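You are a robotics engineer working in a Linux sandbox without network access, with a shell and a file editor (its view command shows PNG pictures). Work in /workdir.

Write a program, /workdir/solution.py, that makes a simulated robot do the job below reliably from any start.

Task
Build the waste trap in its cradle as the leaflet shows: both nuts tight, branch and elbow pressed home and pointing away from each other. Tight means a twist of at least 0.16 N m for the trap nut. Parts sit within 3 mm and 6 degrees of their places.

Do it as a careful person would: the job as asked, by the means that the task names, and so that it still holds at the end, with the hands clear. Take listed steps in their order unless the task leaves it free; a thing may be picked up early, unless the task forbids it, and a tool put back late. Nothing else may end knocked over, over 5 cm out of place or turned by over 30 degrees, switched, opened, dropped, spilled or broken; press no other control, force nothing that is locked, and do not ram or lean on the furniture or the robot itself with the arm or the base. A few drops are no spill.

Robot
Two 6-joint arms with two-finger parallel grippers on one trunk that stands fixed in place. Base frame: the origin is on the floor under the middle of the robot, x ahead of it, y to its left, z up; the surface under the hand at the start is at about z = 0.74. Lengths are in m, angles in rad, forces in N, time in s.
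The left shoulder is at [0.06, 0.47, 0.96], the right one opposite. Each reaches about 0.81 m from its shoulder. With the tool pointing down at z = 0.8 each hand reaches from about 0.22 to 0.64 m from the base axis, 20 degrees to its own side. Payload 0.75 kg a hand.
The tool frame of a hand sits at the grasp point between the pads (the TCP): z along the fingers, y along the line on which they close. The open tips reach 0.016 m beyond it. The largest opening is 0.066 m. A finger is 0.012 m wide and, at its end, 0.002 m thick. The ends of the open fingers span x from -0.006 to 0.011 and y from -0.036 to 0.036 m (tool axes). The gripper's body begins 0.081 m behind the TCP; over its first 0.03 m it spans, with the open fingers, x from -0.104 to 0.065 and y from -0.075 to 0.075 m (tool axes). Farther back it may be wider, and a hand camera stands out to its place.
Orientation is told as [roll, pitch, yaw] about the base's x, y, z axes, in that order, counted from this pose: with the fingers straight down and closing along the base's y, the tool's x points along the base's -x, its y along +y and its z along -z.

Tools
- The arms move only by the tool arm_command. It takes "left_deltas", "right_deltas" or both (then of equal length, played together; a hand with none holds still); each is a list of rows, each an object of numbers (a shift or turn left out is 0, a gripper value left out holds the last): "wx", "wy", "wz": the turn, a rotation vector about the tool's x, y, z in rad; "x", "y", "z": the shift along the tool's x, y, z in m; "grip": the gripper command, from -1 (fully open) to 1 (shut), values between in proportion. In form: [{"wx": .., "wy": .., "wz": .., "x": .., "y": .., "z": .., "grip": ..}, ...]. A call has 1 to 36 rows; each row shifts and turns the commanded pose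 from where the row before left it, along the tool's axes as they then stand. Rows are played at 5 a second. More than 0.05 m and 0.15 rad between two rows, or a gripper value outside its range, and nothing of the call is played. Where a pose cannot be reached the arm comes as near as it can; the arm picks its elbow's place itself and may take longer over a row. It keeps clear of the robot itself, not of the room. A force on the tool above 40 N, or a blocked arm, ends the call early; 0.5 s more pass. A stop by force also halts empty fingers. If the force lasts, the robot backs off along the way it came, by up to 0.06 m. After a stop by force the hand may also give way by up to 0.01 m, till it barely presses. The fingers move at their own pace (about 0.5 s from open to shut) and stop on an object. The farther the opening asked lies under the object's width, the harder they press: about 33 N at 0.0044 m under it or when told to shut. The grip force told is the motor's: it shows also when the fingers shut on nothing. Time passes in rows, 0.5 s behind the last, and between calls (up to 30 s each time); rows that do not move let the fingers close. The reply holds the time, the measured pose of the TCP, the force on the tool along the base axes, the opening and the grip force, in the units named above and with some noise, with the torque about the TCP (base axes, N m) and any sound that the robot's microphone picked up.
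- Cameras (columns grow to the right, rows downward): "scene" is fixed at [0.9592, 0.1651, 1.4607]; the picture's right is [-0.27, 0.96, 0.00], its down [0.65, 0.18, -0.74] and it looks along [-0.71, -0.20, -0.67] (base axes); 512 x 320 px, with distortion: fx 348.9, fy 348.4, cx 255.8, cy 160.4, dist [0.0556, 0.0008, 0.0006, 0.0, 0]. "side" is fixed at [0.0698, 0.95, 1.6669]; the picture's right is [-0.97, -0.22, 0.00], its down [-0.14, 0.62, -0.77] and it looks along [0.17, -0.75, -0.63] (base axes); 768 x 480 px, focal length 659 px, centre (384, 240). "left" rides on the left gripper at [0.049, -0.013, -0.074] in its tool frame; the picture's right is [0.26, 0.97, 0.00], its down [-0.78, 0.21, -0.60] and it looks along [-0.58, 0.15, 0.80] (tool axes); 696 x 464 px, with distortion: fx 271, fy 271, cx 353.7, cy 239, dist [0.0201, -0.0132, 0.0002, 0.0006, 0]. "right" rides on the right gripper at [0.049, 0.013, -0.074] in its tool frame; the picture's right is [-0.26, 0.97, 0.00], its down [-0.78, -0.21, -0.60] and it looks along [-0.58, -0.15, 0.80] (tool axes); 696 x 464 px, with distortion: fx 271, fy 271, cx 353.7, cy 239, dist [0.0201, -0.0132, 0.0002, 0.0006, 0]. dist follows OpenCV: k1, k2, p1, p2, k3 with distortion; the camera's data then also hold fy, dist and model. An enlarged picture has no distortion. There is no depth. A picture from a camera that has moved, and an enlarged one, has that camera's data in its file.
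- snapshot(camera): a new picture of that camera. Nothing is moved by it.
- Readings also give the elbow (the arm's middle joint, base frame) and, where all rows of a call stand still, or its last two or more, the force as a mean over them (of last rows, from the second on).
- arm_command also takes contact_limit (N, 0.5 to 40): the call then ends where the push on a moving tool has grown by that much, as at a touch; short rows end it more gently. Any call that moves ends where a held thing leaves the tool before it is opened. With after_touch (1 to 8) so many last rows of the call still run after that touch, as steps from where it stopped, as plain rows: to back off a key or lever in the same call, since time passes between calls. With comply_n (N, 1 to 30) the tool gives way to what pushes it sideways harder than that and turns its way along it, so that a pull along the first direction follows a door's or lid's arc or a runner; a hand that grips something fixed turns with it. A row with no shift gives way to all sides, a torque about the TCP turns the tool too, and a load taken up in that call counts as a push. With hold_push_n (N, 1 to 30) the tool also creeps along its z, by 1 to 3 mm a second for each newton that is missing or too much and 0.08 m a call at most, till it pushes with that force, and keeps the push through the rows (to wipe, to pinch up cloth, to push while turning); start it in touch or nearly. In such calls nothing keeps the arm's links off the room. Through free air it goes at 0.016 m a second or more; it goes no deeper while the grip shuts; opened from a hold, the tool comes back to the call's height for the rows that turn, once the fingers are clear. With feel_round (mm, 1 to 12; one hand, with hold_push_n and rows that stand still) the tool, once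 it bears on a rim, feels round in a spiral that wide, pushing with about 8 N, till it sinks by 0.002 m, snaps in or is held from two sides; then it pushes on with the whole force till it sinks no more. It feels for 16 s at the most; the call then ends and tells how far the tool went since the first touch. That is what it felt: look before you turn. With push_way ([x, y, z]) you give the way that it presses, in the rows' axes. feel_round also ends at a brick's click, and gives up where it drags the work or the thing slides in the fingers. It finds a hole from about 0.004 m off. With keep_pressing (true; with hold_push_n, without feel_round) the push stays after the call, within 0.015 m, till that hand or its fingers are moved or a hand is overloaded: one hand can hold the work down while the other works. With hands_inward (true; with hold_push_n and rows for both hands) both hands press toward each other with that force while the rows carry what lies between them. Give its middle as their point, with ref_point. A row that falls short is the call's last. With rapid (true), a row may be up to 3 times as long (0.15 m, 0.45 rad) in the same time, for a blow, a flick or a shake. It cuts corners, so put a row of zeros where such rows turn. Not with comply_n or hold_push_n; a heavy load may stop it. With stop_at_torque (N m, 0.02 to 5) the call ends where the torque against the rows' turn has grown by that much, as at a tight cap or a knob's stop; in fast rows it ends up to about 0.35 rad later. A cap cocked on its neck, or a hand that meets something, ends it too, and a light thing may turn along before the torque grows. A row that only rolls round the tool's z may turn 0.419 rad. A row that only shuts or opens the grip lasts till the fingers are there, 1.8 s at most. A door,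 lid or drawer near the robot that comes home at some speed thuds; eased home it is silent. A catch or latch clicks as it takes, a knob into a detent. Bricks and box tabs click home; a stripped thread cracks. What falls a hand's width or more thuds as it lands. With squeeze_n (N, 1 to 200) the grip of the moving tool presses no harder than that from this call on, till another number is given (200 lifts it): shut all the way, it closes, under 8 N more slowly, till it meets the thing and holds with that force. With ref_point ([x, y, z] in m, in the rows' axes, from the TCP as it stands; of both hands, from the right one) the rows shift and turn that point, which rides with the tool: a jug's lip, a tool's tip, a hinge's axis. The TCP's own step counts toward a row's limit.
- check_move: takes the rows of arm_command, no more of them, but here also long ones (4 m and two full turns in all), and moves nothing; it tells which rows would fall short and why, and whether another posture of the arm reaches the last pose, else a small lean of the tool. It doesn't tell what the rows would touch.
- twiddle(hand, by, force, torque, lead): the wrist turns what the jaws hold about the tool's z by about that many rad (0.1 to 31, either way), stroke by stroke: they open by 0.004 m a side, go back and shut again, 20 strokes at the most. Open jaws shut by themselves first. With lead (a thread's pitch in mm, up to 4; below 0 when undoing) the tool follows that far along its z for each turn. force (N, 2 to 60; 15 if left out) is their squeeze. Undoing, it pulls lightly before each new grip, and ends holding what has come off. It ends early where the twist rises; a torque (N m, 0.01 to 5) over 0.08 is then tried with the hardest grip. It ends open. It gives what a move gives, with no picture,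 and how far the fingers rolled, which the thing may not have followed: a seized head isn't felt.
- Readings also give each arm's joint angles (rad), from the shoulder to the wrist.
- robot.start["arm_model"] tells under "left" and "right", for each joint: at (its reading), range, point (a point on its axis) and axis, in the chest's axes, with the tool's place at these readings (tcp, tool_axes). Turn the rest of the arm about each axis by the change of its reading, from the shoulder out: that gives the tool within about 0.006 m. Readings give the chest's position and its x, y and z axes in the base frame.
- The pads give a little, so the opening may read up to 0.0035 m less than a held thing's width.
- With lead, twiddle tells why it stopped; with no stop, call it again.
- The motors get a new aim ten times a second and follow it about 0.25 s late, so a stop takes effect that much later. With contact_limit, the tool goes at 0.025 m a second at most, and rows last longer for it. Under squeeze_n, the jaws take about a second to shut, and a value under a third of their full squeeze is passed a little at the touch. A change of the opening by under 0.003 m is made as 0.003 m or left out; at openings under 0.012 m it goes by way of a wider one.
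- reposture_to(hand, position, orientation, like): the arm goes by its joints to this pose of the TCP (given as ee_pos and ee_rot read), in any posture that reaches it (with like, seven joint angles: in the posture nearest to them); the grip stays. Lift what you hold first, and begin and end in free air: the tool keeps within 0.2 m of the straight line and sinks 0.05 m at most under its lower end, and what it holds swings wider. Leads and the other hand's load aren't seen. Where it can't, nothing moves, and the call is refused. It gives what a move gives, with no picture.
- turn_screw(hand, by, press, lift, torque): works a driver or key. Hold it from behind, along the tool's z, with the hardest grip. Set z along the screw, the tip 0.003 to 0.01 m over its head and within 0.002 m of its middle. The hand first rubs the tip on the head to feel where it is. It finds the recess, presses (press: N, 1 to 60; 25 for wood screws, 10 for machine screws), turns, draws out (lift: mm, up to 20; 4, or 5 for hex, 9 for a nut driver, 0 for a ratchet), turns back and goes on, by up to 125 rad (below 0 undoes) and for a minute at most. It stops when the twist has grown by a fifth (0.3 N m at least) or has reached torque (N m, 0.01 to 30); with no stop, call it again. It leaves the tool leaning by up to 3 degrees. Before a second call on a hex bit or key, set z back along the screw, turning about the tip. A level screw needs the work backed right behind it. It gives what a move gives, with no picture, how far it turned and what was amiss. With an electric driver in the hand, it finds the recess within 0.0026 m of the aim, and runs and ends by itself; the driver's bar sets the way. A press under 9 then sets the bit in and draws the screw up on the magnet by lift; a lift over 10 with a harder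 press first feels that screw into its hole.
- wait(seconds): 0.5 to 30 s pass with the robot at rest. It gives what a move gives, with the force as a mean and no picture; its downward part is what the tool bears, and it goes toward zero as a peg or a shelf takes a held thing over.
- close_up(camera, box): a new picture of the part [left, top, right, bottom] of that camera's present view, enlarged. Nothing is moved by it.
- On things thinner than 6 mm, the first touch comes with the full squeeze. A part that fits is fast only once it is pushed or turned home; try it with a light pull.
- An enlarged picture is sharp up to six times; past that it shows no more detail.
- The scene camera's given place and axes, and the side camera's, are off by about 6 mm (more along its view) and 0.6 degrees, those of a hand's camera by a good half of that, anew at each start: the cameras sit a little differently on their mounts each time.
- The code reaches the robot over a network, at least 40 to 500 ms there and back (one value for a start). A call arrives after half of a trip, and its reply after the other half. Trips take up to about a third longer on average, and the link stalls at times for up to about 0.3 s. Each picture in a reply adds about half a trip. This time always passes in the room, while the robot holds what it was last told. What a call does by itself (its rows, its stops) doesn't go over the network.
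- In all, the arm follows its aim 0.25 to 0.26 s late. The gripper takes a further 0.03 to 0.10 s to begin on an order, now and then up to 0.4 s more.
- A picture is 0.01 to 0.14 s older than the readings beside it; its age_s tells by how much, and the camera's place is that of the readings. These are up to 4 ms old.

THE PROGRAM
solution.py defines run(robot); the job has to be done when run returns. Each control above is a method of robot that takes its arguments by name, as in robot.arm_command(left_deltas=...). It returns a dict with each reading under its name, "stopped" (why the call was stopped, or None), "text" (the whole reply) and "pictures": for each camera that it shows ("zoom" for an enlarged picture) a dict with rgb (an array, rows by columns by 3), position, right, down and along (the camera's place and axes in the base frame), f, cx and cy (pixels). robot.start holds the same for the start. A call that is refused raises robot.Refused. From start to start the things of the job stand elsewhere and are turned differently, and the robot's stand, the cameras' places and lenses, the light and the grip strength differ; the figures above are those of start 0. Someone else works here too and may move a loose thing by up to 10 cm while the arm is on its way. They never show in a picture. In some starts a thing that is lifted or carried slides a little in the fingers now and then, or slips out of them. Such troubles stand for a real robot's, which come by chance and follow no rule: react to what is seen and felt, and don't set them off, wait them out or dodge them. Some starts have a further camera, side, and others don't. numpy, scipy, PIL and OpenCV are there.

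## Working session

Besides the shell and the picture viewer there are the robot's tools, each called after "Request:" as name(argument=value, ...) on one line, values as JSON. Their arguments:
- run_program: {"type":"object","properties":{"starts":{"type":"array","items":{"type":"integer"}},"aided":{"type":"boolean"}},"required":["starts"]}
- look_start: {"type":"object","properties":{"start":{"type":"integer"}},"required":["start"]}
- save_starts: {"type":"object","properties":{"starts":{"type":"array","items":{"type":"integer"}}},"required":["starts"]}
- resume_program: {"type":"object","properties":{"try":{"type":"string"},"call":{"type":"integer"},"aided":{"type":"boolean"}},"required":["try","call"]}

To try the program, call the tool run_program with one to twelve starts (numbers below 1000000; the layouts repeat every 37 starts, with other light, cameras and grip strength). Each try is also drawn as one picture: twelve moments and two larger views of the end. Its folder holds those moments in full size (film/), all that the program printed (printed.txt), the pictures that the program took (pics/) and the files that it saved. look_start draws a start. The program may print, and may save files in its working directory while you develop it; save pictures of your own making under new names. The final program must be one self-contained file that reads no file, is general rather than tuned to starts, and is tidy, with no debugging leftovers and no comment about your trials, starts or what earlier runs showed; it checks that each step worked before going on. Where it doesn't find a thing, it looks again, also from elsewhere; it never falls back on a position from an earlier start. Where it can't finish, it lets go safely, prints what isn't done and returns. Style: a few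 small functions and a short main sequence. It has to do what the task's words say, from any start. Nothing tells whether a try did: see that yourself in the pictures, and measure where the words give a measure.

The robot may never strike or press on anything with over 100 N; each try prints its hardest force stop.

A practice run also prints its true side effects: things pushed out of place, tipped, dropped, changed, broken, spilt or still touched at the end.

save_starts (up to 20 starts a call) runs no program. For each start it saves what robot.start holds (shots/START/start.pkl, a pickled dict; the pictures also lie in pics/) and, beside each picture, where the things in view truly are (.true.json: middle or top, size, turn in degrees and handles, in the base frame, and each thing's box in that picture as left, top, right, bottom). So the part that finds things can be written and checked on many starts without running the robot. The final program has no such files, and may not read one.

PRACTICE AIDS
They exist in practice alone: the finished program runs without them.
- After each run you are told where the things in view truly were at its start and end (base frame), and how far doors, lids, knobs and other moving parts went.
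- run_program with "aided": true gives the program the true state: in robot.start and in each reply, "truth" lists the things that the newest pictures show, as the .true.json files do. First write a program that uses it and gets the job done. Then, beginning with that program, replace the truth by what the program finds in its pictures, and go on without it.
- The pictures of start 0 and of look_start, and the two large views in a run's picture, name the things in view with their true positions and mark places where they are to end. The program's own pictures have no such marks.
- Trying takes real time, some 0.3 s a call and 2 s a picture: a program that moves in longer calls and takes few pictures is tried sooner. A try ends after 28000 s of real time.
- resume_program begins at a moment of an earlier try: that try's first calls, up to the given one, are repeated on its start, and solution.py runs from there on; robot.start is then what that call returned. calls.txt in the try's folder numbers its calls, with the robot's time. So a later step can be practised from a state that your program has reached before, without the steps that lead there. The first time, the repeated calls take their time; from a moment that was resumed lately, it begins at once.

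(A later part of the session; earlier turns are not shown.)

```bash
cd /workdir && cat src/60_finding.py src/70_planning.py
```

```text
# ---------------------------------------------------------------- finding the parts

ANY_TURN = pose(Rotation.random(5000, random_state=0).as_matrix())
WIDE = (90, 0, 606, 344)
BEND_BELLY = box_points((-22, -60, -70), (22, 60, -38))


def resting(view, shape, point, floor, turns):
    """Poses of a shape that rests at a height with its middle in line with a point."""
    heights = floor - ((shape.skin[::4] - shape.middle) @ turns[:, 2, :3].T).min(0)
    return shift(view.ground(view.project(point), heights)) @ turns @ shift(-shape.middle)


def outline_guesses(view, shape, point, floor, blob):
    """The resting poses whose outlines agree best with a blob."""
    poses = resting(view, shape, point, floor, ANY_TURN if shape in (BRANCH, ELBOW) else ANY_TURN[:1500])
    facing = shift(view.eye) @ swing(Z, point - view.eye)
    cell = 4 * MM / norm(point - view.eye)
    local = apply(inv(facing) @ poses, shape.skin)
    u, v = np.moveaxis(np.int32(local[..., :2] / local[..., 2:] / cell + 18).clip(0, 35), -1, 0)
    outlines = np.zeros((len(poses), 36, 36), bool)
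    outlines[np.arange(len(poses))[:, None], u, v] = True
    outlines = np.float32(ndimage.binary_closing(outlines, np.ones((1, 2, 2)))).reshape(len(poses), -1)
    moves, cells = np.mgrid[-4:5, -4:5].reshape(2, -1).T, np.mgrid[-17.5:18, -17.5:18].reshape(2, -1).T
    rays = np.insert((moves[:, None] + cells) * cell, 2, 1, axis=-1)
    seen = np.float32(view.sample(blob, apply(facing, rays)))
    shared = outlines @ seen.T
    overlap = shared / (outlines.sum(1)[:, None] + seen.sum(1) - shared)
    return [Thing(shape, shift(facing[:3, :2] @ moves[overlap[i].argmax()] * 4 * MM) @ poses[i])
            for i in np.argsort(-overlap.max(1))[:60]]


def identify(bench, view, point, red):
    """Which part makes the blob at a point, and how it lies."""
    def rated(thing, score):
        covered = (view.cover(thing) & blob).sum() / max(blob.sum(), 1)
        return thing, score * min(covered / .85, 1) * min(view.share(thing, known) / .8, 1) * bench.bears(thing)

    found, known = blobs(bench, view, red), bench.things()
    if not found:
        return None
    point, blob = min(found, key=lambda blob: norm(blob[0] - point))
    floor = np.interp(box_distance(apply(inv(bench.bend.at), point)[:2], *FIXTURES[0, :, :2]), (-.03, .02), (BOARD, TABLE))
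    for lying in (False, True):
        results = []
        for shape in [shape for shape in bench.missing(*bench.loose) if (shape is WASHER) == red]:
            if lying:
                guesses = best_of([result for guess in outline_guesses(view, shape, point, floor, blob)
                                   for result in view.slide(guess, .006, known, (-.12, 0, .12))], 10)
            else:
                guesses = view.slide(Thing(shape, resting(view, shape, point, floor, np.eye(4)[None])[0]), .06, known)
                guesses += [result for guess, _ in guesses for result in view.slide(guess, .02, known)]
            results += [rated(*view.refine(guess, known)) for guess, _ in guesses]
        results += [rated(*view.orient(view.track(thing, known)[0], known)) for thing, _ in best_of(results, 1 + 3 * lying)]
        for thing, score in best_of(results, 1):
            log('identify', lying, point, [(NAMES[t.shape], round(c, 2)) for t, c in best_of(results, 4)])
            if score > (.55 if lying else .63):
                return thing
    return None


def blobs(bench, view, red):
    """Pale or red patches over the table that nothing known explains: their places and pixels."""
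    pixels = np.dstack(np.meshgrid(*map(np.arange, view.free.shape[::-1])))
    ground = view.ground(pixels, BOARD)
    ahead, across, _ = np.moveaxis(apply(inv(bench.bend.at), ground), -1, 0)
    area = ((ground - view.eye) @ view.at[:3, 2] / view.f) ** 2
    mask = np.uint8(view.red if red else view.pale) & (np.abs(across) < .47) & (ahead > -.26)
    mask &= view.ground(pixels, PLATFORM[1][2])[..., 0] > PLATFORM[1][0] + .008
    labels = cv2.connectedComponents(mask)[1]
    beyond, cut = (np.bincount(labels.ravel(), weights.ravel())[labels] for weights in (
        area * (ahead > .2), 1 - cv2.erode(view.free, np.ones((3, 3)))))
    mask &= ~((beyond > np.where(cut > 0, 5e-4, 6e-3)) & (ahead > .14))
    cv2.fillConvexPoly(mask, view.hull(apply(bench.bend.at, BEND_BELLY)), 0)
    for thing in bench.things():
        mask &= 1 - view.cover(thing, 3 * MM)
    count, labels = cv2.connectedComponents(mask if red else cv2.morphologyEx(mask, cv2.MORPH_OPEN, np.ones((3, 3))))
    sizes = np.bincount(labels.ravel(), area.ravel(), count)
    return [(view.ground(pixels[labels == i].mean(0), BOARD + .025), np.uint8(labels == i))
            for i in 1 + np.argsort(-sizes[1:]) if sizes[i] > (1.5e-4 if red else 5e-4)]


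def relook(bench, arm, thing, span=.03):
    """Corrects a thing's pose from a new picture. Tells whether it is there, or None if it is hidden."""
    view, others = arm.look(thing.skin, span * .7 + .006), bench.around(thing)
    if view.share(thing, others) < .3:
        return None
    seen, score = view.orient(view.track(thing, others, span)[0], others)
    there = is_real(view, seen, score) and bool(bench.bears(seen) or not bench.bears(thing))
    log('relook', NAMES[thing.shape], there, '%.2f' % score, (seen.middle - thing.middle) * 1e3, seen.middle * 1e3); draw(view, [seen], 'relook')
    if there:
        thing.at = steadied(seen, thing.at)
        if thing in bench.newest and score > .55:
            bench.follow(thing)
    return there


def steadied(thing, before):
    """A fitted pose, set upright if it nearly is, and without a turn that leaves the shape the same."""
    axis = thing.at[:3, 2]
    if thing.shape in (LONG_PIPE, SHORT_PIPE, WASHER) and axis @ [-.3, 0, 1] < 0:
        axis = -axis
    R = thing.at if thing.shape in (BRANCH, ELBOW) else before
    R = swing(R[:3, 2], Z if angle_between(axis, Z) < 4 * DEG else axis) @ pose(R[:3, :3])
    return shift(thing.middle) @ R @ shift(-thing.shape.middle)


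def is_real(view, thing, score):
    """Whether a fit is good and has its shape's colour."""
    pixels = (view.cover(thing) & view.free) > 0
    coloured = view.red if thing.shape is WASHER else view.paleness > .35
    return bool(score > .45 and pixels.any() and coloured[pixels].mean() > .1)


def inspect(bench, spot, distance, swivel=0):
    """Looks at a spot, forgets the parts that have left it, and makes out new ones. Returns the doubtful places."""
    arm, doubts = bench.nearest_arm(spot), []
    arm.grip(OPEN)
    bench.travel(arm, bench.viewpoint(arm, spot, distance, 0, swivel))
    for thing in list(bench.loose):
        if norm(thing.middle - spot) < .1 and relook(bench, arm, thing) is False:
            bench.loose.remove(thing)
    if not bench.missing():
        return doubts
    view = arm.look(box=WIDE); draw(view, bench.things(), 'wide')
    for red in (True, False):
        for point, _ in blobs(bench, view, red):
            if norm(point - spot) < .16 and any((shape is WASHER) == red for shape in bench.missing()):
                zoom = arm.look(point + .06 * np.r_[np.eye(3), -np.eye(3)], .015)
                thing = identify(bench, zoom, point, red); draw(zoom, [thing] if thing else [], 'ident')
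                if not thing:
                    doubts.append(point)
                elif all(other.distance(thing.skin).min() > -.002 or norm(other.middle - thing.middle) > .035
                         for other in bench.things()):
                    bench.loose.append(thing)
    return doubts


def survey(bench, start, enough):
    """Looks over the bench, outward from a point and then from other sides, till enough is known."""
    for swivel, distance in ((0, .3), (40, .24), (-40, .24)):
        queue, spot = [apply(bench.bend.at, [x, y, -.085]) for x in (-.14, -.02, .1) for y in (-.3, -.1, .1, .3)], start
        while queue and not enough():
            spot = queue.pop(int(np.argmin([norm((other - spot) * [1, 2, 1]) for other in queue])))
            for point in inspect(bench, spot, distance, swivel):
                if not enough() and all(thing.distance(point) > .02 for thing in bench.things()):
                    inspect(bench, point, .2, -swivel)


def locate(bench, shape, near, suits):
    """A loose part of a shape, freshly seen; of two, one that suits, or the nearer one to a point."""
    def loose():
        return [thing for thing in bench.loose if thing.shape is shape]

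    for _ in range(3):
        survey(bench, near, loose)
        if not loose():
            break
        thing = min(loose(), key=lambda thing: norm(thing.middle - near) - suits(thing))
        inspect(bench, thing.middle, .2)
        if thing in bench.loose:
            return thing
        near = thing.middle
    raise Trouble("it is nowhere to be seen")


def find_bend(bench):
    """Finds the bend in wide pictures of the bench, roughly."""
    for y in (.07, -.07, .2, -.2):
        spot = np.array([.47, y, .82])
        arm = bench.nearest_arm(spot)
        bench.travel(arm, bench.viewpoint(arm, spot, .33))
        view = arm.look(box=WIDE)
        guesses = [result for x in np.arange(.34, .68, .08) for y in np.arange(-.28, .3, .08) for result in
                   view.slide(Thing(BEND, shift([x, y, RIM])), .045, spins=(-.3, -.15, 0, .15, .3))]
        for guess, _ in best_of(guesses, 4):
            view = arm.look(guess.skin, .04)
            seen, score = view.track(guess)
            log('find bend', score, view.share(seen), seen.at[:3, 3]); draw(view, [seen], 'bend')
            if score > .62 and view.share(seen) > .7 and seen.at[2, 2] > .98 and abs(seen.at[2, 3] - RIM) < .03:
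                bench.bend.at = shift([*seen.at[:2, 3], RIM]) @ turn(Z, np.arctan(seen.at[1, 0] / seen.at[0, 0]))
                return
    raise Trouble("the bend is nowhere to be seen")


def calibrate(bench):
    """Finds the offsets of the joints and the true place of the bend. Tells on which side its blue band is."""
    sights, blue = [], np.zeros(2)
    for arm in bench.arms:
        backdrops = []
        for distance, tilt, swivel, roll in ((.24, 0, 0, 0), (.17, 30, 40, 0), (.17, 10, 0, 90), (.17, 10, 0, -90),
                                             (.17, 30, -40, 0), (.15, 20, 0, 0)):
            bench.travel(arm, bench.viewpoint(arm, bench.bend.middle, distance, tilt, swivel, roll))
            if len(backdrops) < 2:
                backdrops.append(arm.look(box=(150, 140, 546, 404)))
                if len(backdrops) == 2:
                    arm.find_fingers(backdrops)
            view = arm.look(bench.bend.skin, .03)
            seen, score = view.track(bench.bend, span=.04)
            log('bend', score, (seen.at[:3, 3] - bench.bend.at[:3, 3]) * 1e3)
            if score > .62:
                sights.append((arm, arm.q, inv(view.at) @ seen.at))
                adjust(bench, sights)
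                for i, y in enumerate((.045, -.045)):
                    band = apply(seen.at, [0, y, -.025])
                    blue[i] += view.sample(view.paleness, band + .024 * unit((view.eye - band) * [1, 1, 0]))
    log('blue', blue)
    if len(sights) < 6:
        raise Trouble("the bend can't be seen well enough")
    return 1 if blue[0] > blue[1] else -1


def adjust(bench, sights):
    """Sets the joint offsets and the bend's pose that agree best with all sights of it."""
    def misfit(x):
        bias, bend = dict(zip(bench.arms, x[:12].reshape(2, 6))), shift(x[12:15]) @ turn(Z, x[15])
        errors = np.array([inv(bend) @ arm.kin.tool(q + bias[arm]) @ arm.mount @ seen for arm, q, seen in sights])
        return np.r_[errors[:, :3, 3].ravel() / MM, rotvec(errors).ravel() / (.5 * DEG),
                     x[:12] / np.tile([.015, .008, .012, .04, .025, .04], 2), (x[14] - RIM) / .002]

    x = np.r_[np.zeros(12), bench.bend.at[:3, 3], 0]
    fit = least_squares(misfit, x, loss="soft_l1", x_scale=.01); x = fit.x
    if len(sights) > 10: log('calib', x * 1e3, np.sqrt(np.mean(fit.fun ** 2)))
    bench.arms[0].bias, bench.arms[1].bias = x[:12].reshape(2, 6)
    bench.bend.at = shift(x[12:15]) @ turn(Z, x[15])


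# ---------------------------------------------------------------- choosing a grasp

# A part meets its base at the point `mouth` (in the base's frame) in the pose `rest`, and goes `depth` farther.
Seat = collections.namedtuple("Seat", "base mouth depth rest", defaults=[np.eye(4)])
# A grasp is the tool's pose in the part's frame; `swing` is how far it can turn the part.
Grasp = collections.namedtuple("Grasp", "arm at width wrist cost swing", defaults=[1, 0, 0])
CRAMPED = 20  # the cost of a way on which the hand may brush something

AROUND = turn(Z, np.arange(0, 360, 15) * DEG)
BACK = shift(-.045 * Z)
SPARE = .016
PAD, TIP = np.array([[3, 0, 5], [4, 0, 16]]) * MM
STATIONS = {  # round stretches that the pads can hold: middle, axis, diameter, turns about the axis
    LONG_PIPE: [((0, 0, 84), Z, 40, AROUND), ((0, 0, 62), Z, 40, AROUND)], SHORT_PIPE: [((0, 0, 53), Z, 40, AROUND)],
    WASHER: [], NUT: [((0, 0, 15), Z, 56, AROUND)],
    BRANCH: [((0, 0, 12), Z, 50, AROUND), ((0, 0, 32), Z, 46, AROUND), ((0, 0, 57), Z, 52, AROUND)],
    ELBOW: [((0, 0, 12), Z, 50, AROUND), ((35, 0, 46), X, 48, AROUND), ((3, 0, 33), Z, 45, AROUND[::12]),
            ((8, 0, 38), Z, 45, AROUND[::12])]}
WALLS = {WASHER: [(22.2, 3.2, 3.6)], NUT: [(24, 13, 7.2)]}  # walls to pinch: radius, the tips' height, thickness


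def opening(width):
    return min(width + SPARE, OPEN)


def tips_at(point, tilts):
    """Leaning tool poses that have the fingertips' lowest corner at a point."""
    return shift(point) @ leaning(tilts) @ shift(-TIP - np.outer(np.tanh(4 * tilts), X) * 2.5 * MM)


@functools.cache
def grasps(shape):
    """For each width at which a part can be held: the tool poses for it, in the part's frame."""
    families = []
    for middle, axis, width, turns in STATIONS[shape]:
        tools = (shift(np.multiply(middle, MM)) @ swing(Z, axis) @ turns[:, None]
                 @ leaning(np.arange(-180, 180, 7.5) * DEG) @ shift(-PAD)).reshape(-1, 4, 4)
        tools = tools[shape.distance(apply(tools, hand_points((width + 2) * MM))).min(1) > 0]
        for back in (0, .012, .024, .036):
            tools = tools[shape.distance(apply(tools, hand_points(opening(width * MM)) - back * Z)).min(1) > .0025]
        families.append((width * MM, tools))
    for radius, height, thickness in np.multiply(WALLS.get(shape, []), MM):
        pinches = np.concatenate([tips_at([0, y, height], np.arange(-30, 46, 7.5) * DEG) for y in (radius, -radius)])
        families.append((thickness, (AROUND[:, None] @ pinches).reshape(-1, 4, 4)))
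    return families


def pitch(grasp):
    return np.arctan2(-grasp[..., 2, 0], -grasp[..., 2, 2])


def trouble_of(bench, arm, stages, gap, target, skip=(), wrists=(1, -1)):
    """For series of tool poses (stages x options): how awkward each is, and the wrist's better bend."""
    ease = np.array([arm.kin.ease(stages, wrist).min(0) for wrist in wrists])
    cost = np.where(ease.max(0) > .15, 3 * (1 - ease.max(0).clip(0, 1.2) / 1.2) ** 2, np.inf)
    for stage in stages[:2]:
        reached = np.isfinite(cost)
        if reached.any():
            room = bench.clearance(stage[reached], hand_points(gap), skip, slack=.008)
            cost[reached] += np.where(room > -.01, ((.012 - room).clip(0) / .009) ** 2 + CRAMPED * (room < -.002), np.inf)
    reached = np.isfinite(cost)
    cameras = stages[0][reached] @ arm.mount
    _, down, along = apply(inv(cameras), target).T
    cost[reached] += 1.5 * bench.shaded(cameras[:, :3, 3], target, skip) + 8 * (-down / along - .45).clip(0, .5)
    return cost, np.array(wrists)[ease.argmax(0)]


def novelty_cost(bench, tools):
    """Makes the grasps dearer that were tried on this part before."""
    return sum(2 * (norm(rotvec(tools @ inv(tried)), axis=1) < 25 * DEG) for tried in bench.tried_grasps)


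def placing(bench, arm, grasp, width, seat, skip=()):
    """For grasps: how awkward the best way to the seat is, with the tool's pose at its mouth and the wrist's bend."""
    mouth = apply(seat.base.at, seat.mouth)
    tools = (shift(mouth) @ AROUND[:, None] @ seat.rest @ grasp).reshape(-1, 4, 4)
    depth, skip = (0, (*skip, seat.base)) if width < .005 else (seat.depth, skip)
    deep = shift(-depth * Z) @ tools
    cost, wrist = trouble_of(bench, arm, np.array([deep, deep @ BACK, shift(.02 * Z) @ tools]), opening(width),
                             mouth - depth * Z, skip)
    cost = cost.reshape(len(AROUND), -1) + .3 * (1 - AROUND[:, :1, 0]) * (not np.allclose(seat.rest[:3, :3], np.eye(3)))
    best = cost.argmin(0) * len(grasp) + np.arange(len(grasp))
    return cost.min(0), tools[best], wrist[best]


def plan(bench, thing, seat):
    """The arm and grasp that suit both the part where it lies and its seat, if there are any."""
    best, least = None, np.inf
    for arm, (width, poses) in itertools.product(bench.arms, grasps(thing.shape)):
        tools = thing.at @ poses
        cost, wrist = trouble_of(bench, arm, np.array([tools, tools @ BACK, shift(.03 * Z) @ tools]), opening(width),
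                                 thing.middle, (thing,))
        cost += .5 * np.hypot(1, pitch(poses) / (20 * DEG) - .6) + .6 * (pitch(poses) < 0) + 3 * (width < .01)
        cost += novelty_cost(bench, tools)
        chosen = [i for i in np.argsort(cost)[:60] if cost[i] < least]
        if chosen:
            cost = cost[chosen] + placing(bench, arm, poses[chosen], width, seat, (thing,))[0]
            if cost.min() < least:
                i, least = chosen[cost.argmin()], cost.min()
                best = Grasp(arm, poses[i], width, wrist[i], least)
    if best: log('plan', NAMES[thing.shape], best.arm.name, 'cost %.1f' % least, 'pitch %.0f' % (pitch(best.at) / DEG), 'lean %.0f' % (angle_between((thing.at @ best.at)[:3, 2], -Z) / DEG), apply(best.at, PAD) * 1e3, best.wrist)
    return best


def swing_plan(bench, thing, angle=0):
    """The grasp from above that turns an upright part farthest toward an angle."""
    best, parts = None, np.linspace(0, 1, int(abs(angle) / (10 * DEG)) + 2)
    for arm, (width, poses) in itertools.product(bench.arms, grasps(thing.shape)[:len(STATIONS[thing.shape])]):
        poses = poses[(pitch(poses) > -.1) & (poses[:, 2, 2] < -.55) & (np.abs(poses[:, 2, 1]) < .1)]
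        tools = thing.at @ turn(Z, parts * angle)[:, None] @ poses
        stages = np.array([tools, [tools[0] @ BACK, *tools[1:]]]).reshape(2, -1, 4, 4)
        cost = trouble_of(bench, arm, stages, opening(width), thing.middle, (thing,), (1,))[0].reshape(len(parts), -1)
        cost[1:][np.abs(np.diff(arm.joints(tools, 1), axis=0)).max(-1) > .5] = np.inf
        cost = (np.maximum.accumulate(cost) - 4 * np.sqrt(parts)[:, None] + pitch(poses) + 10 * width
                + 60 * norm(apply(poses, PAD)[:, :2], axis=1) + .3 * novelty_cost(bench, tools[0]))[1:]
        if cost.size and cost.min() < (best.cost if best else np.inf):
            step, i = np.unravel_index(cost.argmin(), cost.shape)
            best = Grasp(arm, poses[i], width, 1, cost.min(), parts[step + 1] * angle)
    if best: log('swing', NAMES[thing.shape], best.arm.name, '%.0f of %.0f' % (best.swing / DEG, angle / DEG), 'pitch %.0f' % (pitch(best.at) / DEG), '%.1f' % best.cost, apply(best.at, PAD) * 1e3)
    return best


def poke_plan(bench, base, height, gap, drop, rider):
    """The way for both fingertips down along a part from a height; one is to meet the rider's high side."""
    poses = (AROUND[:, None] @ tips_at(height * Z, np.arange(0, 46, 7.5) * DEG)).reshape(-1, 4, 4)
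    tools, best = base.at @ poses, None
    for arm in bench.arms:
        stages = np.array([shift(-drop * Z) @ tools, tools, tools @ BACK])
        cost = trouble_of(bench, arm, stages, gap, rider.middle, (base, rider), (1,))[0]
        cost += 2 * pitch(poses) - 5 * np.abs(tools[:, :3, 1] @ rider.at[:3, 2])
        if cost.min() < (best.cost if best else np.inf):
            best = Grasp(arm, poses[cost.argmin()], gap - SPARE, 1, cost.min())
    if best: log('poke', best.arm.name, 'pitch %.0f' % (pitch(best.at) / DEG), '%.1f' % best.cost)
    return best


def spare_seats(bench, thing):
    """Free places on the board for a part, upright or lying as it does; the handiest first."""
    spots = np.array([[x, y, BOARD - RIM] for x in np.arange(-.16, .09, .02) for y in np.arange(-.3, .31, .02)])
    places = apply(bench.bend.at, spots)
    room = bench.distance(places[:, None] + apply(AROUND[:, None], [[.025, 0, .007], [.05, 0, .007]]).reshape(-1, 3))
    spots = spots[np.argsort(norm(places[:, :2] - [.33, 0], axis=1) + (room.min(1) < .0065))]
    lying = turn(Z, np.pi - np.arctan2(thing.at[1, 2], thing.at[0, 2])) @ pose(thing.at[:3, :3])
    lying = shift([*-apply(lying, thing.shape.middle)[:2], -apply(lying, thing.shape.skin)[:, 2].min()]) @ lying
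    return [Seat(bench.bend, spot, 0, rest) for rest in (np.eye(4), lying) for spot in spots[:24:4]]
```

```bash
cd /workdir && cat src/80_handling.py src/90_main.py
```

```text
# ---------------------------------------------------------------- picking and placing

def reach(bench, thing, planner):
    """Sets the open fingers about a part, planning anew till it is seen to lie as expected. Returns the grasp."""
    for _ in range(5):
        grasp = planner()
        if not grasp:
            raise Trouble("no hand can get at it")
        arm, planned = grasp.arm, thing.at @ grasp.at
        arm.grip(opening(grasp.width))
        bench.travel(arm, arm.joints(planned @ BACK, grasp.wrist))
        watch(bench, arm, thing, .03)
        change = inv(planned) @ thing.at @ grasp.at
        if norm(change[:3, 3]) < .012 and norm(rotvec(change)) < 9 * DEG:
            break
    else:
        raise Trouble("it looks different from each side")
    bench.tried_grasps.append(planned)
    move_to(arm, thing.at @ grasp.at @ shift(-.022 * Z))
    planned = thing.at @ grasp.at
    watch(bench, arm, thing)
    if norm(rotvec(inv(planned) @ thing.at @ grasp.at)) > 20 * DEG:
        raise Trouble("it does not lie as it seemed to")
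    move_to(arm, thing.at @ grasp.at @ shift(-.004 * (grasp.width < .01) * Z))
    align(bench, thing, grasp)
    return grasp


def watch(bench, arm, thing, span=.012):
    if relook(bench, arm, thing, span) is False and relook(bench, arm, thing, 2 * span) is False:
        raise Trouble("it is no longer where it was")


def move_to(arm, T):
    if not arm.glide(arm.line(T, .006)):
        raise Trouble("the hand met something")


def align(bench, thing, grasp):
    """Corrects the fingers till they are seen at their place about a part."""
    arm, within = grasp.arm, np.array([2.5, 2, .7] if grasp.width < .005 else [2.5, 2.5, 2.5]) * MM
    for attempt in range(14):
        relook(bench, arm, thing, .012)
        miss = apply(inv(arm.tool) @ thing.at @ grasp.at, TIP) - TIP
        log('  miss', miss * 1e3)
        if (np.abs(miss) < within * (1 + attempt / 12)).all():
            return
        if norm(miss) > .007:
            move_to(arm, thing.at @ grasp.at)
        else:
            arm.nudge(thing.at @ grasp.at, apply(arm.tool, TIP))
    raise Trouble("the fingers do not get to their place")


def clasp(grasp, squeeze=200):
    grasp.arm.grip(0, squeeze_n=squeeze); st(grasp.arm, 'shut')
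    if not max(grasp.width - .009, .001) < grasp.arm.gap < grasp.width + .004:
        raise Trouble("the fingers did not close on it")


def let_go(arm):
    """Opens the fingers and draws them clear. From a pinch they open wide, which frees a tip that is wedged in."""
    pinch, arm.load = arm.gap < .01, None
    arm.grip(.029 if pinch else opening(arm.gap + .002))
    arm.glide(arm.line(shift(.03 * Z) @ arm.tool if pinch else arm.tool @ BACK, .005), free=False)


def carried(arm):
    """The load where it is now."""
    if arm.gap < .001:
        arm.load = None
        raise Trouble("it has slipped out of the fingers")
    return Thing(arm.load.shape, arm.tool @ arm.load.at)


def sight(bench, arm, seat=None):
    """Corrects the load's pose in the hand from a picture. Tells where that shows the seat's mouth."""
    load = carried(arm)
    others, mouth = bench.around(load), apply(seat.base.at, seat.mouth) if seat else load.middle
    view = arm.look(np.vstack([load.skin, mouth + WASHER.skin - .02 * Z]), .015)
    results = [view.fit(load, others)]
    for angle in np.array([0, -12, 12, -25, 25]) * DEG if results[0][1] < .62 else ():
        pivot = arm.tool @ about(PAD, turn(Y, angle)) @ inv(arm.tool)
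        seen, score = view.track(Thing(load.shape, pivot @ load.at), others, .012)
        results.append((seen, score - .04))
    load, score = best_of(results, 1)[0]
    log('  load %.2f' % score, 'gap', arm.gap, (inv(arm.tool) @ load.at - arm.load.at)[:3, 3] * 1e3, load.at[:2, 2] / DEG)
    if score > .38:
        arm.load.at = inv(arm.tool) @ load.at
    if seat:
        others = [load, *bench.around(seat.base)]
        base, score = (view.fit(seat.base, others, freedom=(.002, .008)) if seat.base is bench.bend else
                       view.track(seat.base, others, .01))
        seen = apply(base.at, seat.mouth)
        log('  base %.2f' % score, (seen - mouth) * 1e3, base.at[:2, 2] / DEG)
        if score > .3 and abs(seen[2] - mouth[2]) < .005:
            mouth = seen
    draw(view, [load] + ([base] if seat else []), 'sight', bench)
    return mouth


def pick(bench, thing, seat):
    """Lifts a loose part in a grasp that suits a seat. Returns the arm."""
    grasp = reach(bench, thing, lambda: plan(bench, thing, seat))
    arm = grasp.arm
    clasp(grasp)
    bench.loose.remove(thing)
    arm.load = Thing(thing.shape, inv(arm.tool) @ thing.at)
    arm.glide(arm.line(shift(.03 * Z) @ arm.tool))
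    sight(bench, arm)
    return arm


def carry(bench, arm, seats):
    """Brings the load over the handiest of some seats, and returns that seat."""
    ways = [placing(bench, arm, inv(arm.load.at)[None], arm.gap, seat) for seat in seats]
    i = np.argmin([cost[0] + .5 * i for i, (cost, _, _) in enumerate(ways)])
    (cost,), (tool,), (wrist,) = ways[i]
    if not np.isfinite(cost):
        raise Trouble("it can't be brought to its seat as it is held")
    log('carry', i, cost, wrist, 'lean %.0f' % (angle_between(tool[:3, 2], -Z) / DEG), 'yaw %.0f' % (yaw_of(tool @ arm.load.at) / DEG))
    bench.travel(arm, arm.joints(shift(.024 * Z) @ tool, wrist))
    return seats[i]


def lower(bench, arm, seat):
    """Guides the load onto its base by sight and down along it. A washer is only started; it slides on by itself."""
    pushes, soft = 0, arm.load.shape is WASHER
    for _ in range(50):
        mouth, load = sight(bench, arm, seat), carried(arm)
        lip = (load.at @ inv(seat.rest))[:3, 3]
        aside, height = norm((lip - mouth)[:2]), lip[2] - mouth[2]
        over = shift(mouth - lip) @ about(lip, swing(load.at[:3, 2], Z)) @ arm.tool
        log('lower', (lip - mouth) * 1e3, ((arm.aim - arm.q) * 1e3).round())
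        if soft and aside < .002 and height < min(-.0021 + .0004 * pushes, -.0011):
            return
        if not soft and height < -.0035 and aside < min(-height, .006):
            depth = seat.depth - .008 * (load.shape in (BRANCH, ELBOW))
            return arm.glide(arm.line(shift(-depth * Z) @ over, .004), free=False)
        if height > .009 or aside > .005:
            arm.glide(arm.line(shift((.006 if height > .009 else .012) * Z) @ over, .004), free=height > .002)
            pushes = 0
        elif pushes < 4 and aside < (.003 if height < -.001 else .0016 if pushes else .0011):
            arm.nudge(shift(min(height - .002, -.002 if soft else -.004) * Z) @ over, lip)
            pushes += 1
        else:
            arm.nudge(shift(.0025 * Z) @ over, lip)
            pushes = 0
    raise Trouble("it does not find its seat")


def put_down(bench, arm, seats):
    """Sets the load on the board, as a loose part."""
    seat = carry(bench, arm, seats)
    sight(bench, arm)
    load = carried(arm)
    level = about(load.middle, swing(load.at[:3, :3] @ seat.rest[2, :3], Z))
    arm.glide(arm.line(shift((BOARD - apply(level, load.skin)[:, 2].min()) * Z) @ level @ arm.tool, .004), free=False)
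    st(arm, 'put down'); log((carried(arm).skin[:, 2].min() - BOARD) * 1e3)
    bench.loose.append(carried(arm))
    let_go(arm)


def free_hands(bench):
    """Leaves the hands empty and clear of the work."""
    for arm in bench.arms:
        with contextlib.suppress(Trouble):
            if arm.load:
                arm.glide(arm.line(shift(.03 * Z) @ arm.tool, .006), free=False)
                put_down(bench, arm, spare_seats(bench, carried(arm)))
        with contextlib.suppress(Trouble):
            if not is_parked(arm):
                let_go(arm)
                bench.steer(arm, parking(arm))


def relay(bench, thing):
    """Moves a part to where it is easier to take."""
    seats = spare_seats(bench, thing)
    plans = [plan(bench, thing, seat) for seat in seats]
    i = np.argmin([grasp.cost + .5 * i if grasp else np.inf for i, grasp in enumerate(plans)])
    log('RELAY', i, seats[i].mouth)
    put_down(bench, pick(bench, thing, seats[i]), seats[i:] + seats[:i])


def bring(bench, shape, seat):
    """Finds a part and sets it on its base, by way of the board if no single grasp will do."""
    def handy(part):
        grasp = plan(bench, part, seat)
        return bool(grasp) and grasp.cost < CRAMPED

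    for relays_left in (2, 1, 0):
        thing = locate(bench, shape, apply(seat.base.at, seat.mouth), handy)
        if handy(thing) or not relays_left:
            break
        relay(bench, thing)
    arm = pick(bench, thing, seat)
    carry(bench, arm, [seat])
    lower(bench, arm, seat); st(arm, 'down')
    bench.newest = [carried(arm)]
    let_go(arm)


def shortfall(thing, seat):
    """How far a part on its base is above its place."""
    return (thing.at @ inv(seat.rest))[2, 3] - apply(seat.base.at, seat.mouth)[2] + seat.depth


def on_seat(bench, shape, seat):
    """Looks for a part on its base, if need be from several sides. One that only lies on top counts as loose."""
    mouth = apply(seat.base.at, seat.mouth)
    arm, others = bench.nearest_arm(mouth), [seat.base, *bench.around(seat.base, *bench.newest)]
    poses = np.array([shift(mouth - depth * Z + seat.rest[:3, 3]) @ around
                      for depth in np.arange(seat.depth + .001, -.004, -.006)
                      for around in (AROUND if shape is ELBOW else AROUND[:1])])
    arm.grip(OPEN)
    for swivel in (0, 45, -45):
        bench.travel(arm, bench.viewpoint(arm, apply(poses, shape.middle).mean(0), .19, 20, swivel))
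        view = arm.look(apply(poses, shape.skin[::9]).reshape(-1, 3), .015)
        seen, score = best_of([view.fit(Thing(shape, at), others, (4, 2.5, 1.6, 1, .6, .4), (.004, lean))
                               for at in poses for lean in ((.01, .3) if shape is WASHER else (.1,))], 1)[0]
        seen, score = view.orient(seen, others)
        log('SEAT', NAMES[shape], '%.2f' % score, (seen.at[:2, 3] - mouth[:2]) * 1e3, 'short %.1f' % (shortfall(seen, seat) * 1e3), seen.at[:2, 2] / DEG, 'yaw %.1f' % (yaw_of(inv(seat.rest) @ seen.at) / DEG)); draw(view, [seen], 'seat', bench)
        if is_real(view, seen, score - .05):
            seen.at = steadied(seen, seen.at)
            seated = norm(seen.at[:2, 3] - mouth[:2]) < .009 and shortfall(seen, seat) < seat.depth - .002
            bench.newest = [seen] if seated else []
            bench.loose += [] if seated else [seen]
            return seen if seated else None
    bench.newest = []
    return None


# ---------------------------------------------------------------- finishing a part on its base

def yaw_of(T):
    return np.arctan2(T[1, 0], T[0, 0])


def arc(arm, thing, angle, drop=0):
    """Joint angles that swing the tool about a part's upright axis."""
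    parts = np.linspace(0, 1, int(abs(angle) / .12) + 2)[1:]
    return arm.joints(shift(-drop * parts[:, None] * Z) @ about(thing.at[:3, 3], turn(Z, angle * parts)) @ arm.tool)


def sink(bench, thing, seat):
    """Tells whether a part is down. If not, it is taken again and eased down."""
    if shortfall(thing, seat) < .004:
        return True
    grasp = reach(bench, thing, lambda: swing_plan(bench, thing))
    clasp(grasp)
    grasp.arm.glide(grasp.arm.line(shift(-shortfall(thing, seat) * Z) @ grasp.arm.tool, .004), free=False)
    let_go(grasp.arm)
    return False


def shove(bench, washer, seat):
    """Tells whether a washer is down. If not, a fingertip on either side of the pipe pushes it there."""
    if shortfall(washer, seat) < .007:
        return True
    pipe, top = seat.base, apply(inv(seat.base.at), washer.skin)[:, 2].max()
    drop = top - (seat.mouth[2] - seat.depth) - .008
    arm = reach(bench, pipe, lambda: poke_plan(bench, pipe, top + .004, .044, drop, washer)).arm
    arm.glide(arm.line(shift(-drop * Z) @ arm.tool, .004), free=False); st(arm, 'shoved')
    let_go(arm)
    return False


def stroke(arm, path, twists):
    """Turns a nut along a path. Tells whether it met a firm twist; `twists` gathers the readings of free running."""
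    for piece in np.array_split(path, (len(path) + 6) // 7):
        whole = arm.glide(piece, free=False, stop_at_torque=.22)
        twist = arm.reply[arm.name + "_moment"][2]
        log('   piece', whole, twist, arm.gap)
        if not whole or twist > np.median(twists or [.2]) + .22:
            return whole or "torque" in (arm.reply["stopped"] or "")
        twists.append(twist)
    return False


def tighten(bench, nut, seat):
    """Screws a nut down, stroke by stroke, till it is deep on its thread and firm in two strokes running."""
    if shortfall(nut, seat) > .006:
        return sink(bench, nut, seat)
    grasp = reach(bench, nut, lambda: swing_plan(bench, nut, -240 * DEG))
    arm, twists, firm, top = grasp.arm, [], 0, nut.at[2, 3]
    for _ in range(int(10 * np.pi / -grasp.swing) + 4):
        clasp(grasp, 15)
        angle = max(grasp.swing, -35 * DEG) if firm else grasp.swing
        path = np.vstack([arm.q, arc(arm, nut, angle, -.003 * angle / (2 * np.pi))])
        firm = firm + 1 if stroke(arm, path[1:], twists) else 0
        done = norm(path - arm.q, axis=1).argmin()
        st(arm, 'stroke %d/%d h %.1f firm %d' % (done, len(path), (nut.at[2, 3] - RIM) * 1e3, firm))
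        if firm > 1 and nut.at[2, 3] < max(RIM - .007, top - .0055):
            let_go(arm)
            return True
        arm.grip(OPEN)
        arm.glide(path[done::-1])
        align(bench, nut, grasp)
    raise Trouble("it does not get tight")


def twist(bench, thing, seat):
    """Turns a part on its pipe till it points the right way. Ends holding it; returns the arm."""
    def miss():
        return yaw_of(seat.rest @ inv(thing.at))

    for _ in range(6):
        grasp = reach(bench, thing, lambda: swing_plan(bench, thing, miss()))
        clasp(grasp)
        arm, angle = grasp.arm, np.clip(miss(), min(grasp.swing, 0) - .1, max(grasp.swing, 0) + .1)
        for _ in range(5):
            before = arm.tool
            arm.glide(arc(arm, thing, angle), free=False)
            thing.at = thing.at @ turn(Z, rotvec(arm.tool @ inv(before))[2])
            relook(bench, arm, thing, .012)
            angle = miss(); st(arm, 'twisted %.1f' % (angle / DEG))
            if abs(angle) < 1.5 * DEG:
                return arm
            if abs(angle) > 12 * DEG:
                break
        let_go(arm)
    raise Trouble("it can't be turned to its place")


def press(arm):
    """Pushes harder and harder till a snap is heard, or with all that the arm gives. Tells whether the hand held."""
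    start = arm.tool[2, 3]
    for force in (8, 14, 18, 22, 26, 30):
        arm.push(force); st(arm, 'press %d' % force)
        snapped, slipped = "snap" in arm.reply["text"], arm.tool[2, 3] < start - .035
        if snapped or slipped or arm.reply["stopped"]:
            break
    arm.relax()
    return snapped or not slipped


def press_home(bench, thing, seat):
    """Aims the branch or the elbow and presses it home: the elbow in the grip, the branch with the tips in its bore."""
    arm = twist(bench, thing, seat)
    if thing.shape is BRANCH:
        let_go(arm)
        arm = reach(bench, thing, lambda: poke_plan(bench, thing, .068, .028, .016, thing)).arm
        try:
            pressed = press(arm)
        finally:
            arm.grip(.012)
            arm.glide(arm.line(shift(.04 * Z) @ arm.tool, .005), free=False)
    else:
        pressed = press(arm)
        let_go(arm)
    thing = on_seat(bench, thing.shape, seat)
    return pressed and thing and shortfall(thing, seat) < .003 and abs(yaw_of(inv(seat.rest) @ thing.at)) < 4 * DEG


# ---------------------------------------------------------------- the job

def install(bench, shape, seat, finish):
    """Brings a part to its seat and finishes it there; each further try goes by what is seen on the seat."""
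    bench.tried_grasps, troubles = [], collections.Counter()
    for attempt in range(14):
        try:
            thing = on_seat(bench, shape, seat) if attempt else None
            if not thing:
                bring(bench, shape, seat)
            elif finish(bench, thing, seat):
                bench.built.append(bench.newest.pop())
                save_state(bench, NAMES[shape])
                return bench.built[-1]
        except Trouble as trouble:
            log('TROUBLE', NAMES[shape], trouble); print('trouble', NAMES[shape], trouble)
            troubles[str(trouble)] += 1
            if troubles[str(trouble)] > 3:
                raise
            free_hands(bench)
    raise Trouble("it does not stay in its place")


def build(bench):
    """Follows the leaflet: pipes, washers, nuts, branch, elbow. The long pipe goes over the blue band."""
    find_bend(bench)
    side = calibrate(bench); save_state(bench, 'calibrated')
    ways, lengths = (side, -side), (.105, .072)
    pipes = [install(bench, shape, Seat(bench.bend, .045 * way * Y, .03), sink)
             for shape, way in zip((LONG_PIPE, SHORT_PIPE), ways)]
    for pipe, length in zip(pipes, lengths):
        install(bench, WASHER, Seat(pipe, length * Z, length - .03), shove)
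    for pipe, length in zip(pipes, lengths):
        install(bench, NUT, Seat(pipe, length * Z, length - .0475, shift(-.0195 * Z)), tighten)
    for shape, pipe, length, way in zip((BRANCH, ELBOW), pipes, lengths, ways):
        outward = turn(Z, yaw_of(bench.bend.at) + way * np.pi / 2)
        install(bench, shape, Seat(pipe, length * Z, .02, outward), press_home)


STEPS = ["long pipe", "short pipe", "first washer", "second washer", "first nut", "second nut", "branch", "elbow"]


def run(robot):
    bench = Bench(robot)
    try:
        build(bench)
    except Trouble as trouble:
        step, *rest = STEPS[len(bench.built):]
        print(f"Not done: {step} ({trouble})", *rest, sep=", ")
    finally:
        free_hands(bench)
```

```bash
cd /workdir && cat dev/rec.py dev/x15.py dev/g.py dev/build.sh dev/lg.sh dev/vw.py; ls runs | tail -30
```

```text
import pickle, time
np.set_printoptions(precision=2,suppress=True,linewidth=200)
LOG=open('log.txt','w')
def log(*a): print(*a,file=LOG,flush=True)
NP=[0]
ROBOT=[None]; VIEWS=open('views.pkl','wb')
def draw(view,things,tag='',bench=None):
    im=view.rgb[...,::-1].copy(); n=ROBOT[0]._n-1
    for th in things:
        P,_=view.visible(th,[o for o in things if o is not th]+([o for o in bench.around(th) if norm(o.middle-th.middle)>.015 or o.shape is not th.shape] if bench else []))
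        for u in view.project(apply(th.at,P)): cv2.circle(im,tuple(np.rint(u*16).astype(int)),10,(0,255,0),-1,cv2.LINE_AA,4)
    cv2.imwrite(f'v{n:03d}_{tag}.jpg',im); log('   #',n,tag)
    pickle.dump(dict(n=n,tag=tag,at=view.at,f=view.f,centre=view.centre,tint=view.tint,free=np.packbits(view.free),things=[(NAMES[t.shape],t.at) for t in things],known=[(NAMES[t.shape],t.at) for t in bench.things()] if bench else []),VIEWS); VIEWS.flush()
def save_state(b,tag=''):
    n=b.arms[0].robot._n-1; log('== state',n,tag)
    pickle.dump(dict(arms=[{k:(v.__dict__ if k=='kin' else v) for k,v in a.__dict__.items() if k not in('robot','load')} for a in b.arms],bend=b.bend.at,loose=[(NAMES[t.shape],t.at) for t in b.loose],built=[(NAMES[t.shape],t.at) for t in b.built]),open('state%d.pkl'%n,'wb'))
def load_state(robot,path):
    d=pickle.load(open(path,'rb')); b=Bench.__new__(Bench); b.arms=[]; S={v:k for k,v in NAMES.items()}
    for x in d['arms']:
        a=Arm.__new__(Arm); a.__dict__.update(x); a.kin=Kinematics.__new__(Kinematics); a.kin.__dict__.update(x['kin']); a.robot=robot; a.load=a.nudged=None; b.arms.append(a)
    b.newest=[]; b.tried_grasps=[]; b.bend=Thing(BEND,d['bend']); b.loose=[Thing(S[n],T) for n,T in d['loose']]; b.built=[Thing(S[n],T) for n,T in d['built']]; return b
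NAMES={LONG_PIPE:'long',SHORT_PIPE:'short',WASHER:'washer',NUT:'nut',BRANCH:'branch',ELBOW:'elbow',BEND:'bend'}
def st(arm,tag=''):
    r=arm.reply; n=arm.name
    log(tag,'t',r['t'],'tcp',arm.tool[:3,3]*1e3,'lead',((arm.aim-arm.q)*1e3).round(),'F',r[n+'_contact_force'],'M',r[n+'_moment'],'gap',r[n+'_finger_gap'],r[n+'_finger_force'],r['stopped'] or '',*[l for l in r['text'].split('\n') if 'sound' in l or 'heard' in l])
def guard(f):
    def run(robot):
        ROBOT[0]=robot
        try: f(robot)
        except Exception: import traceback; log(traceback.format_exc())
    return run
def say(r): log('   >>',[l for l in r['text'].split('\n') if not l.startswith(('left_', 'right_', 'chest', 't:'))])
@guard
def run(robot):
    bench=load_state(robot,'/workdir/runs/031_start23/state158.pkl'); arm=bench.arms[1]
    arm.note(robot.start); arm.aim=arm.q+np.array([-1,-23,-5,1,1,1])*1e-3; pipe=bench.built[0]
    bench.loose=[t for t in bench.loose if t.shape is not WASHER]
    let_go(arm); seat=Seat(pipe,.105*Z,.075)
    for k in range(3):
        w=on_seat(bench,WASHER,seat)
        if shove(bench,w,seat): break
run = guard(run)
#!/bin/bash
cd /workdir; cat src/*.py "$@" > solution.py
#!/bin/bash
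# lg.sh RUN FROM TO : compact log between picture call numbers
awk -v a=$2 -v b=$3 '/^   # /{n=$2; if(n>=a&&n<=b) printf " #%s\n", n; next} n>=a-1 && n<b {printf "%s | ", $0}' runs/$1/log.txt | sed 's/lead \[[^]]*\]//g; s/np.float64//g' | tr -s ' ' | cut -c1-${4:-260}
# offline access to the views of a run: V=views('031_start10'); v,things,known=V(870)
import sys,glob,os,pickle,json,re
sys.path.insert(0,'/workdir/dev')
exec(''.join(open(f).read() for f in sorted(glob.glob('/workdir/src/*.py'))))
np.set_printoptions(precision=2,suppress=True,linewidth=200)
NAMES={LONG_PIPE:'long',SHORT_PIPE:'short',WASHER:'washer',NUT:'nut',BRANCH:'branch',ELBOW:'elbow',BEND:'bend'}
SH={v:k for k,v in NAMES.items()}
def log(*a): print(*a)
def draw(*a,**k): pass
def views(run):
    d='/workdir/runs/'+run
    calls=[int(l.split()[0]) for l in open(d+'/calls.txt') if 'close_up' in l]
    pics=sorted(glob.glob(d+'/pics/*_zoom.png'),key=lambda f:int(os.path.basename(f).split('_')[0]))
    pic=dict(zip(calls[len(calls)-len(pics):],pics)); recs={}
    f=open(d+'/views.pkl','rb')
    while True:
        try: r=pickle.load(f)
        except EOFError: break
        recs[r['n']]=r
    def get(n):
        r=recs[n]; rgb=cv2.imread(pic[n])[...,::-1].copy()
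        v=View(dict(rgb=rgb,f=r['f'],cx=r['centre'][0]+.5,cy=r['centre'][1]+.5),r['at'],(),r['tint'])
        v.free=np.unpackbits(r['free'])[:v.free.size].reshape(v.free.shape)
        return v,[Thing(SH[a],T) for a,T in r['things']],[Thing(SH[a],T) for a,T in r['known']]
    get.pic=pic; get.recs=recs
    return get
def paint(view,things,others=(),col=(0,255,0)):
    im=view.rgb[...,::-1].copy()
    for th in things:
        P,_=view.visible(th,[o for o in [*things,*others] if o is not th])
        for u in view.project(apply(th.at,P)): cv2.circle(im,tuple(np.rint(u*16).astype(int)),12,col,-1,cv2.LINE_AA,4)
    return im
from mont import mont
if __name__=='__main__':   # vw.py RUN cols width n... : montage of raw pictures
    V=views(sys.argv[1]); mont([V.pic[int(n)] for n in sys.argv[4:]],'/tmp/m.png',int(sys.argv[2]),int(sys.argv[3]))
028_start2
028_start3
028_start4
028_start5
028_start6
028_start7
028_start8
028_start9
029_start0
029_start1
029_start2
029_start3
030_start0
030_start1
030_start2
030_start4
031_start0
031_start10
031_start2
031_start23
031_start4
031_start7
032_start23
033_start23
034_start10
034_start5
034_start6
034_start9
035_start23
036_start23
```

```bash
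cd /workdir && cut -c1-230 runs/036_start23/log.txt | tail -70; ls runs/036_start23 | head -50; dev/lg.sh 031_start23 165 190
```

```text
SEAT washer 0.85 [0.39 1.72] short 68.8 [-21.05   6.23] yaw 3.7
   # 5 seat
poke right pitch 30 -0.4
relook long True 0.84 [-0.01  1.36 -0.35] [559.64 -49.3  884.96]
   # 8 relook
relook long True 0.86 [-0.72 -0.57 -0.97] [558.92 -49.86 883.98]
   # 10 relook
relook long True 0.88 [0.8  0.36 1.36] [559.73 -49.5  885.35]
   # 12 relook
  miss [-2.42  0.28 -0.56]
shoved t 292.1 tcp [559.63 -34.96 946.78] lead [-10.  54.  28. -16.  14. -17.] F [9.9, 12.9, 32.8] M [0.34, 0.59, 0.1] gap 0.0447 2.1 
SEAT washer 0.85 [0.19 0.71] short 68.1 [-20.2   8.3] yaw 8.9
   # 18 seat
poke right pitch 30 -0.6
relook long True 0.82 [-0.73  0.16 -1.27] [559.   -49.33 884.08]
   # 21 relook
relook long True 0.87 [ 0.04 -0.08  0.53] [559.03 -49.41 884.61]
   # 23 relook
relook long True 0.89 [0.39 0.19 1.07] [559.43 -49.23 885.69]
   # 25 relook
  miss [-0.49  0.42 -0.74]
shoved t 315.2 tcp [561.53 -35.65 946.8 ] lead [-11.  51.  34. -14.   5. -13.] F [8.5, 10.5, 31.9] M [0.37, 0.58, 0.22] gap 0.0445 1.4 
SEAT washer 0.54 [4.97 1.99] short 64.6 [-14.25  14.96] yaw 1.3
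   # 31 seat
poke right pitch 30 -0.7
relook long True 0.78 [ 1.13 -0.39 -0.11] [560.56 -49.61 885.57]
   # 34 relook
relook long True 0.81 [-0.85 -0.39 -1.36] [559.71 -50.   884.22]
   # 36 relook
relook long True 0.83 [-0.41  1.09  0.  ] [559.29 -48.92 884.22]
   # 38 relook
  miss [ 1.52  1.7  -0.01]
shoved t 337.7 tcp [564.52 -39.58 945.8 ] lead [ -9.  50.  30. -11.  -2. -21.] F [7.8, 9.6, 32.4] M [0.14, 0.83, 0.09] gap 0.0445 1.4 
calls.txt
film
film.png
log.txt
pics
printed.txt
solution.py
v005_seat.jpg
v008_relook.jpg
v010_relook.jpg
v012_relook.jpg
v018_seat.jpg
v021_relook.jpg
v023_relook.jpg
v025_relook.jpg
v031_seat.jpg
v034_relook.jpg
v036_relook.jpg
v038_relook.jpg
views.pkl
 #167
relook washer True 0.92 [ 0.48 0.54 -0.05] [449.04 55.01 770.01] | #169
relook washer True 0.90 [-0.52 -0.31 -0.44] [448.53 54.7 769.57] | #171
 miss [-1.59 0.27 3.97] | relook washer True 0.90 [ 0.12 -0.31 -0.16] [448.64 54.4 769.42] | #173
 miss [5.1 1.51 2.74] | relook washer True 0.89 [-0.55 0.4 0.02] [448.1 54.8 769.44] | #175
 miss [1.33 0.05 0.8 ] | relook washer True 0.90 [-0.05 0.18 0.03] [448.05 54.98 769.47] | #177
 miss [-0.66 -1.78 -0.13] | shut t 258.6 tcp [423.86 57.38 785.35] F [-2.5, -3.3, 0.7] M [0.27, -0.2, -0.09] gap 0.0022 30.1 | load 0.91 gap 0.0022 [ 1.54 1.07 -1.32] [-1.34 0.36] | #180
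carry [0.07] [1] lean 31 yaw -30 | load 0.92 gap 0.0022 [ 0.01 -0.02 0.1 ] [0.69 0.7 ] | base 0.79 [ 0.35 0.59 -2.16] [2. 0.69] | #184
lower [-1.76 -1.42 19.97] [ -1. -9. 8. 3. -16. -2.] | load 0.92 gap 0.0022 [ 0.01 0.02 -0.03] [0.33 0.17] | base 0.83 [-0.99 0.24 -2.07] [0.2 0.05] | #186
lower [0.2 0.69 3.69] [ -1. -50. -1. 2. -8. 2.] | load 0.93 gap 0.0022 [-0.59 -0.28 -1.03] [-2.35 1.87] | base 0.86 [ 0.23 0.31 -0.33] [ 0.46 -0.08] | #188
lower [-0.39 0.49 -2.65] [ -1. -23. -5. 1. 1. 1.] | SEAT washer 0.01 [ 0.03 -0.63 72.33] [-1.32 1.12] | 
```

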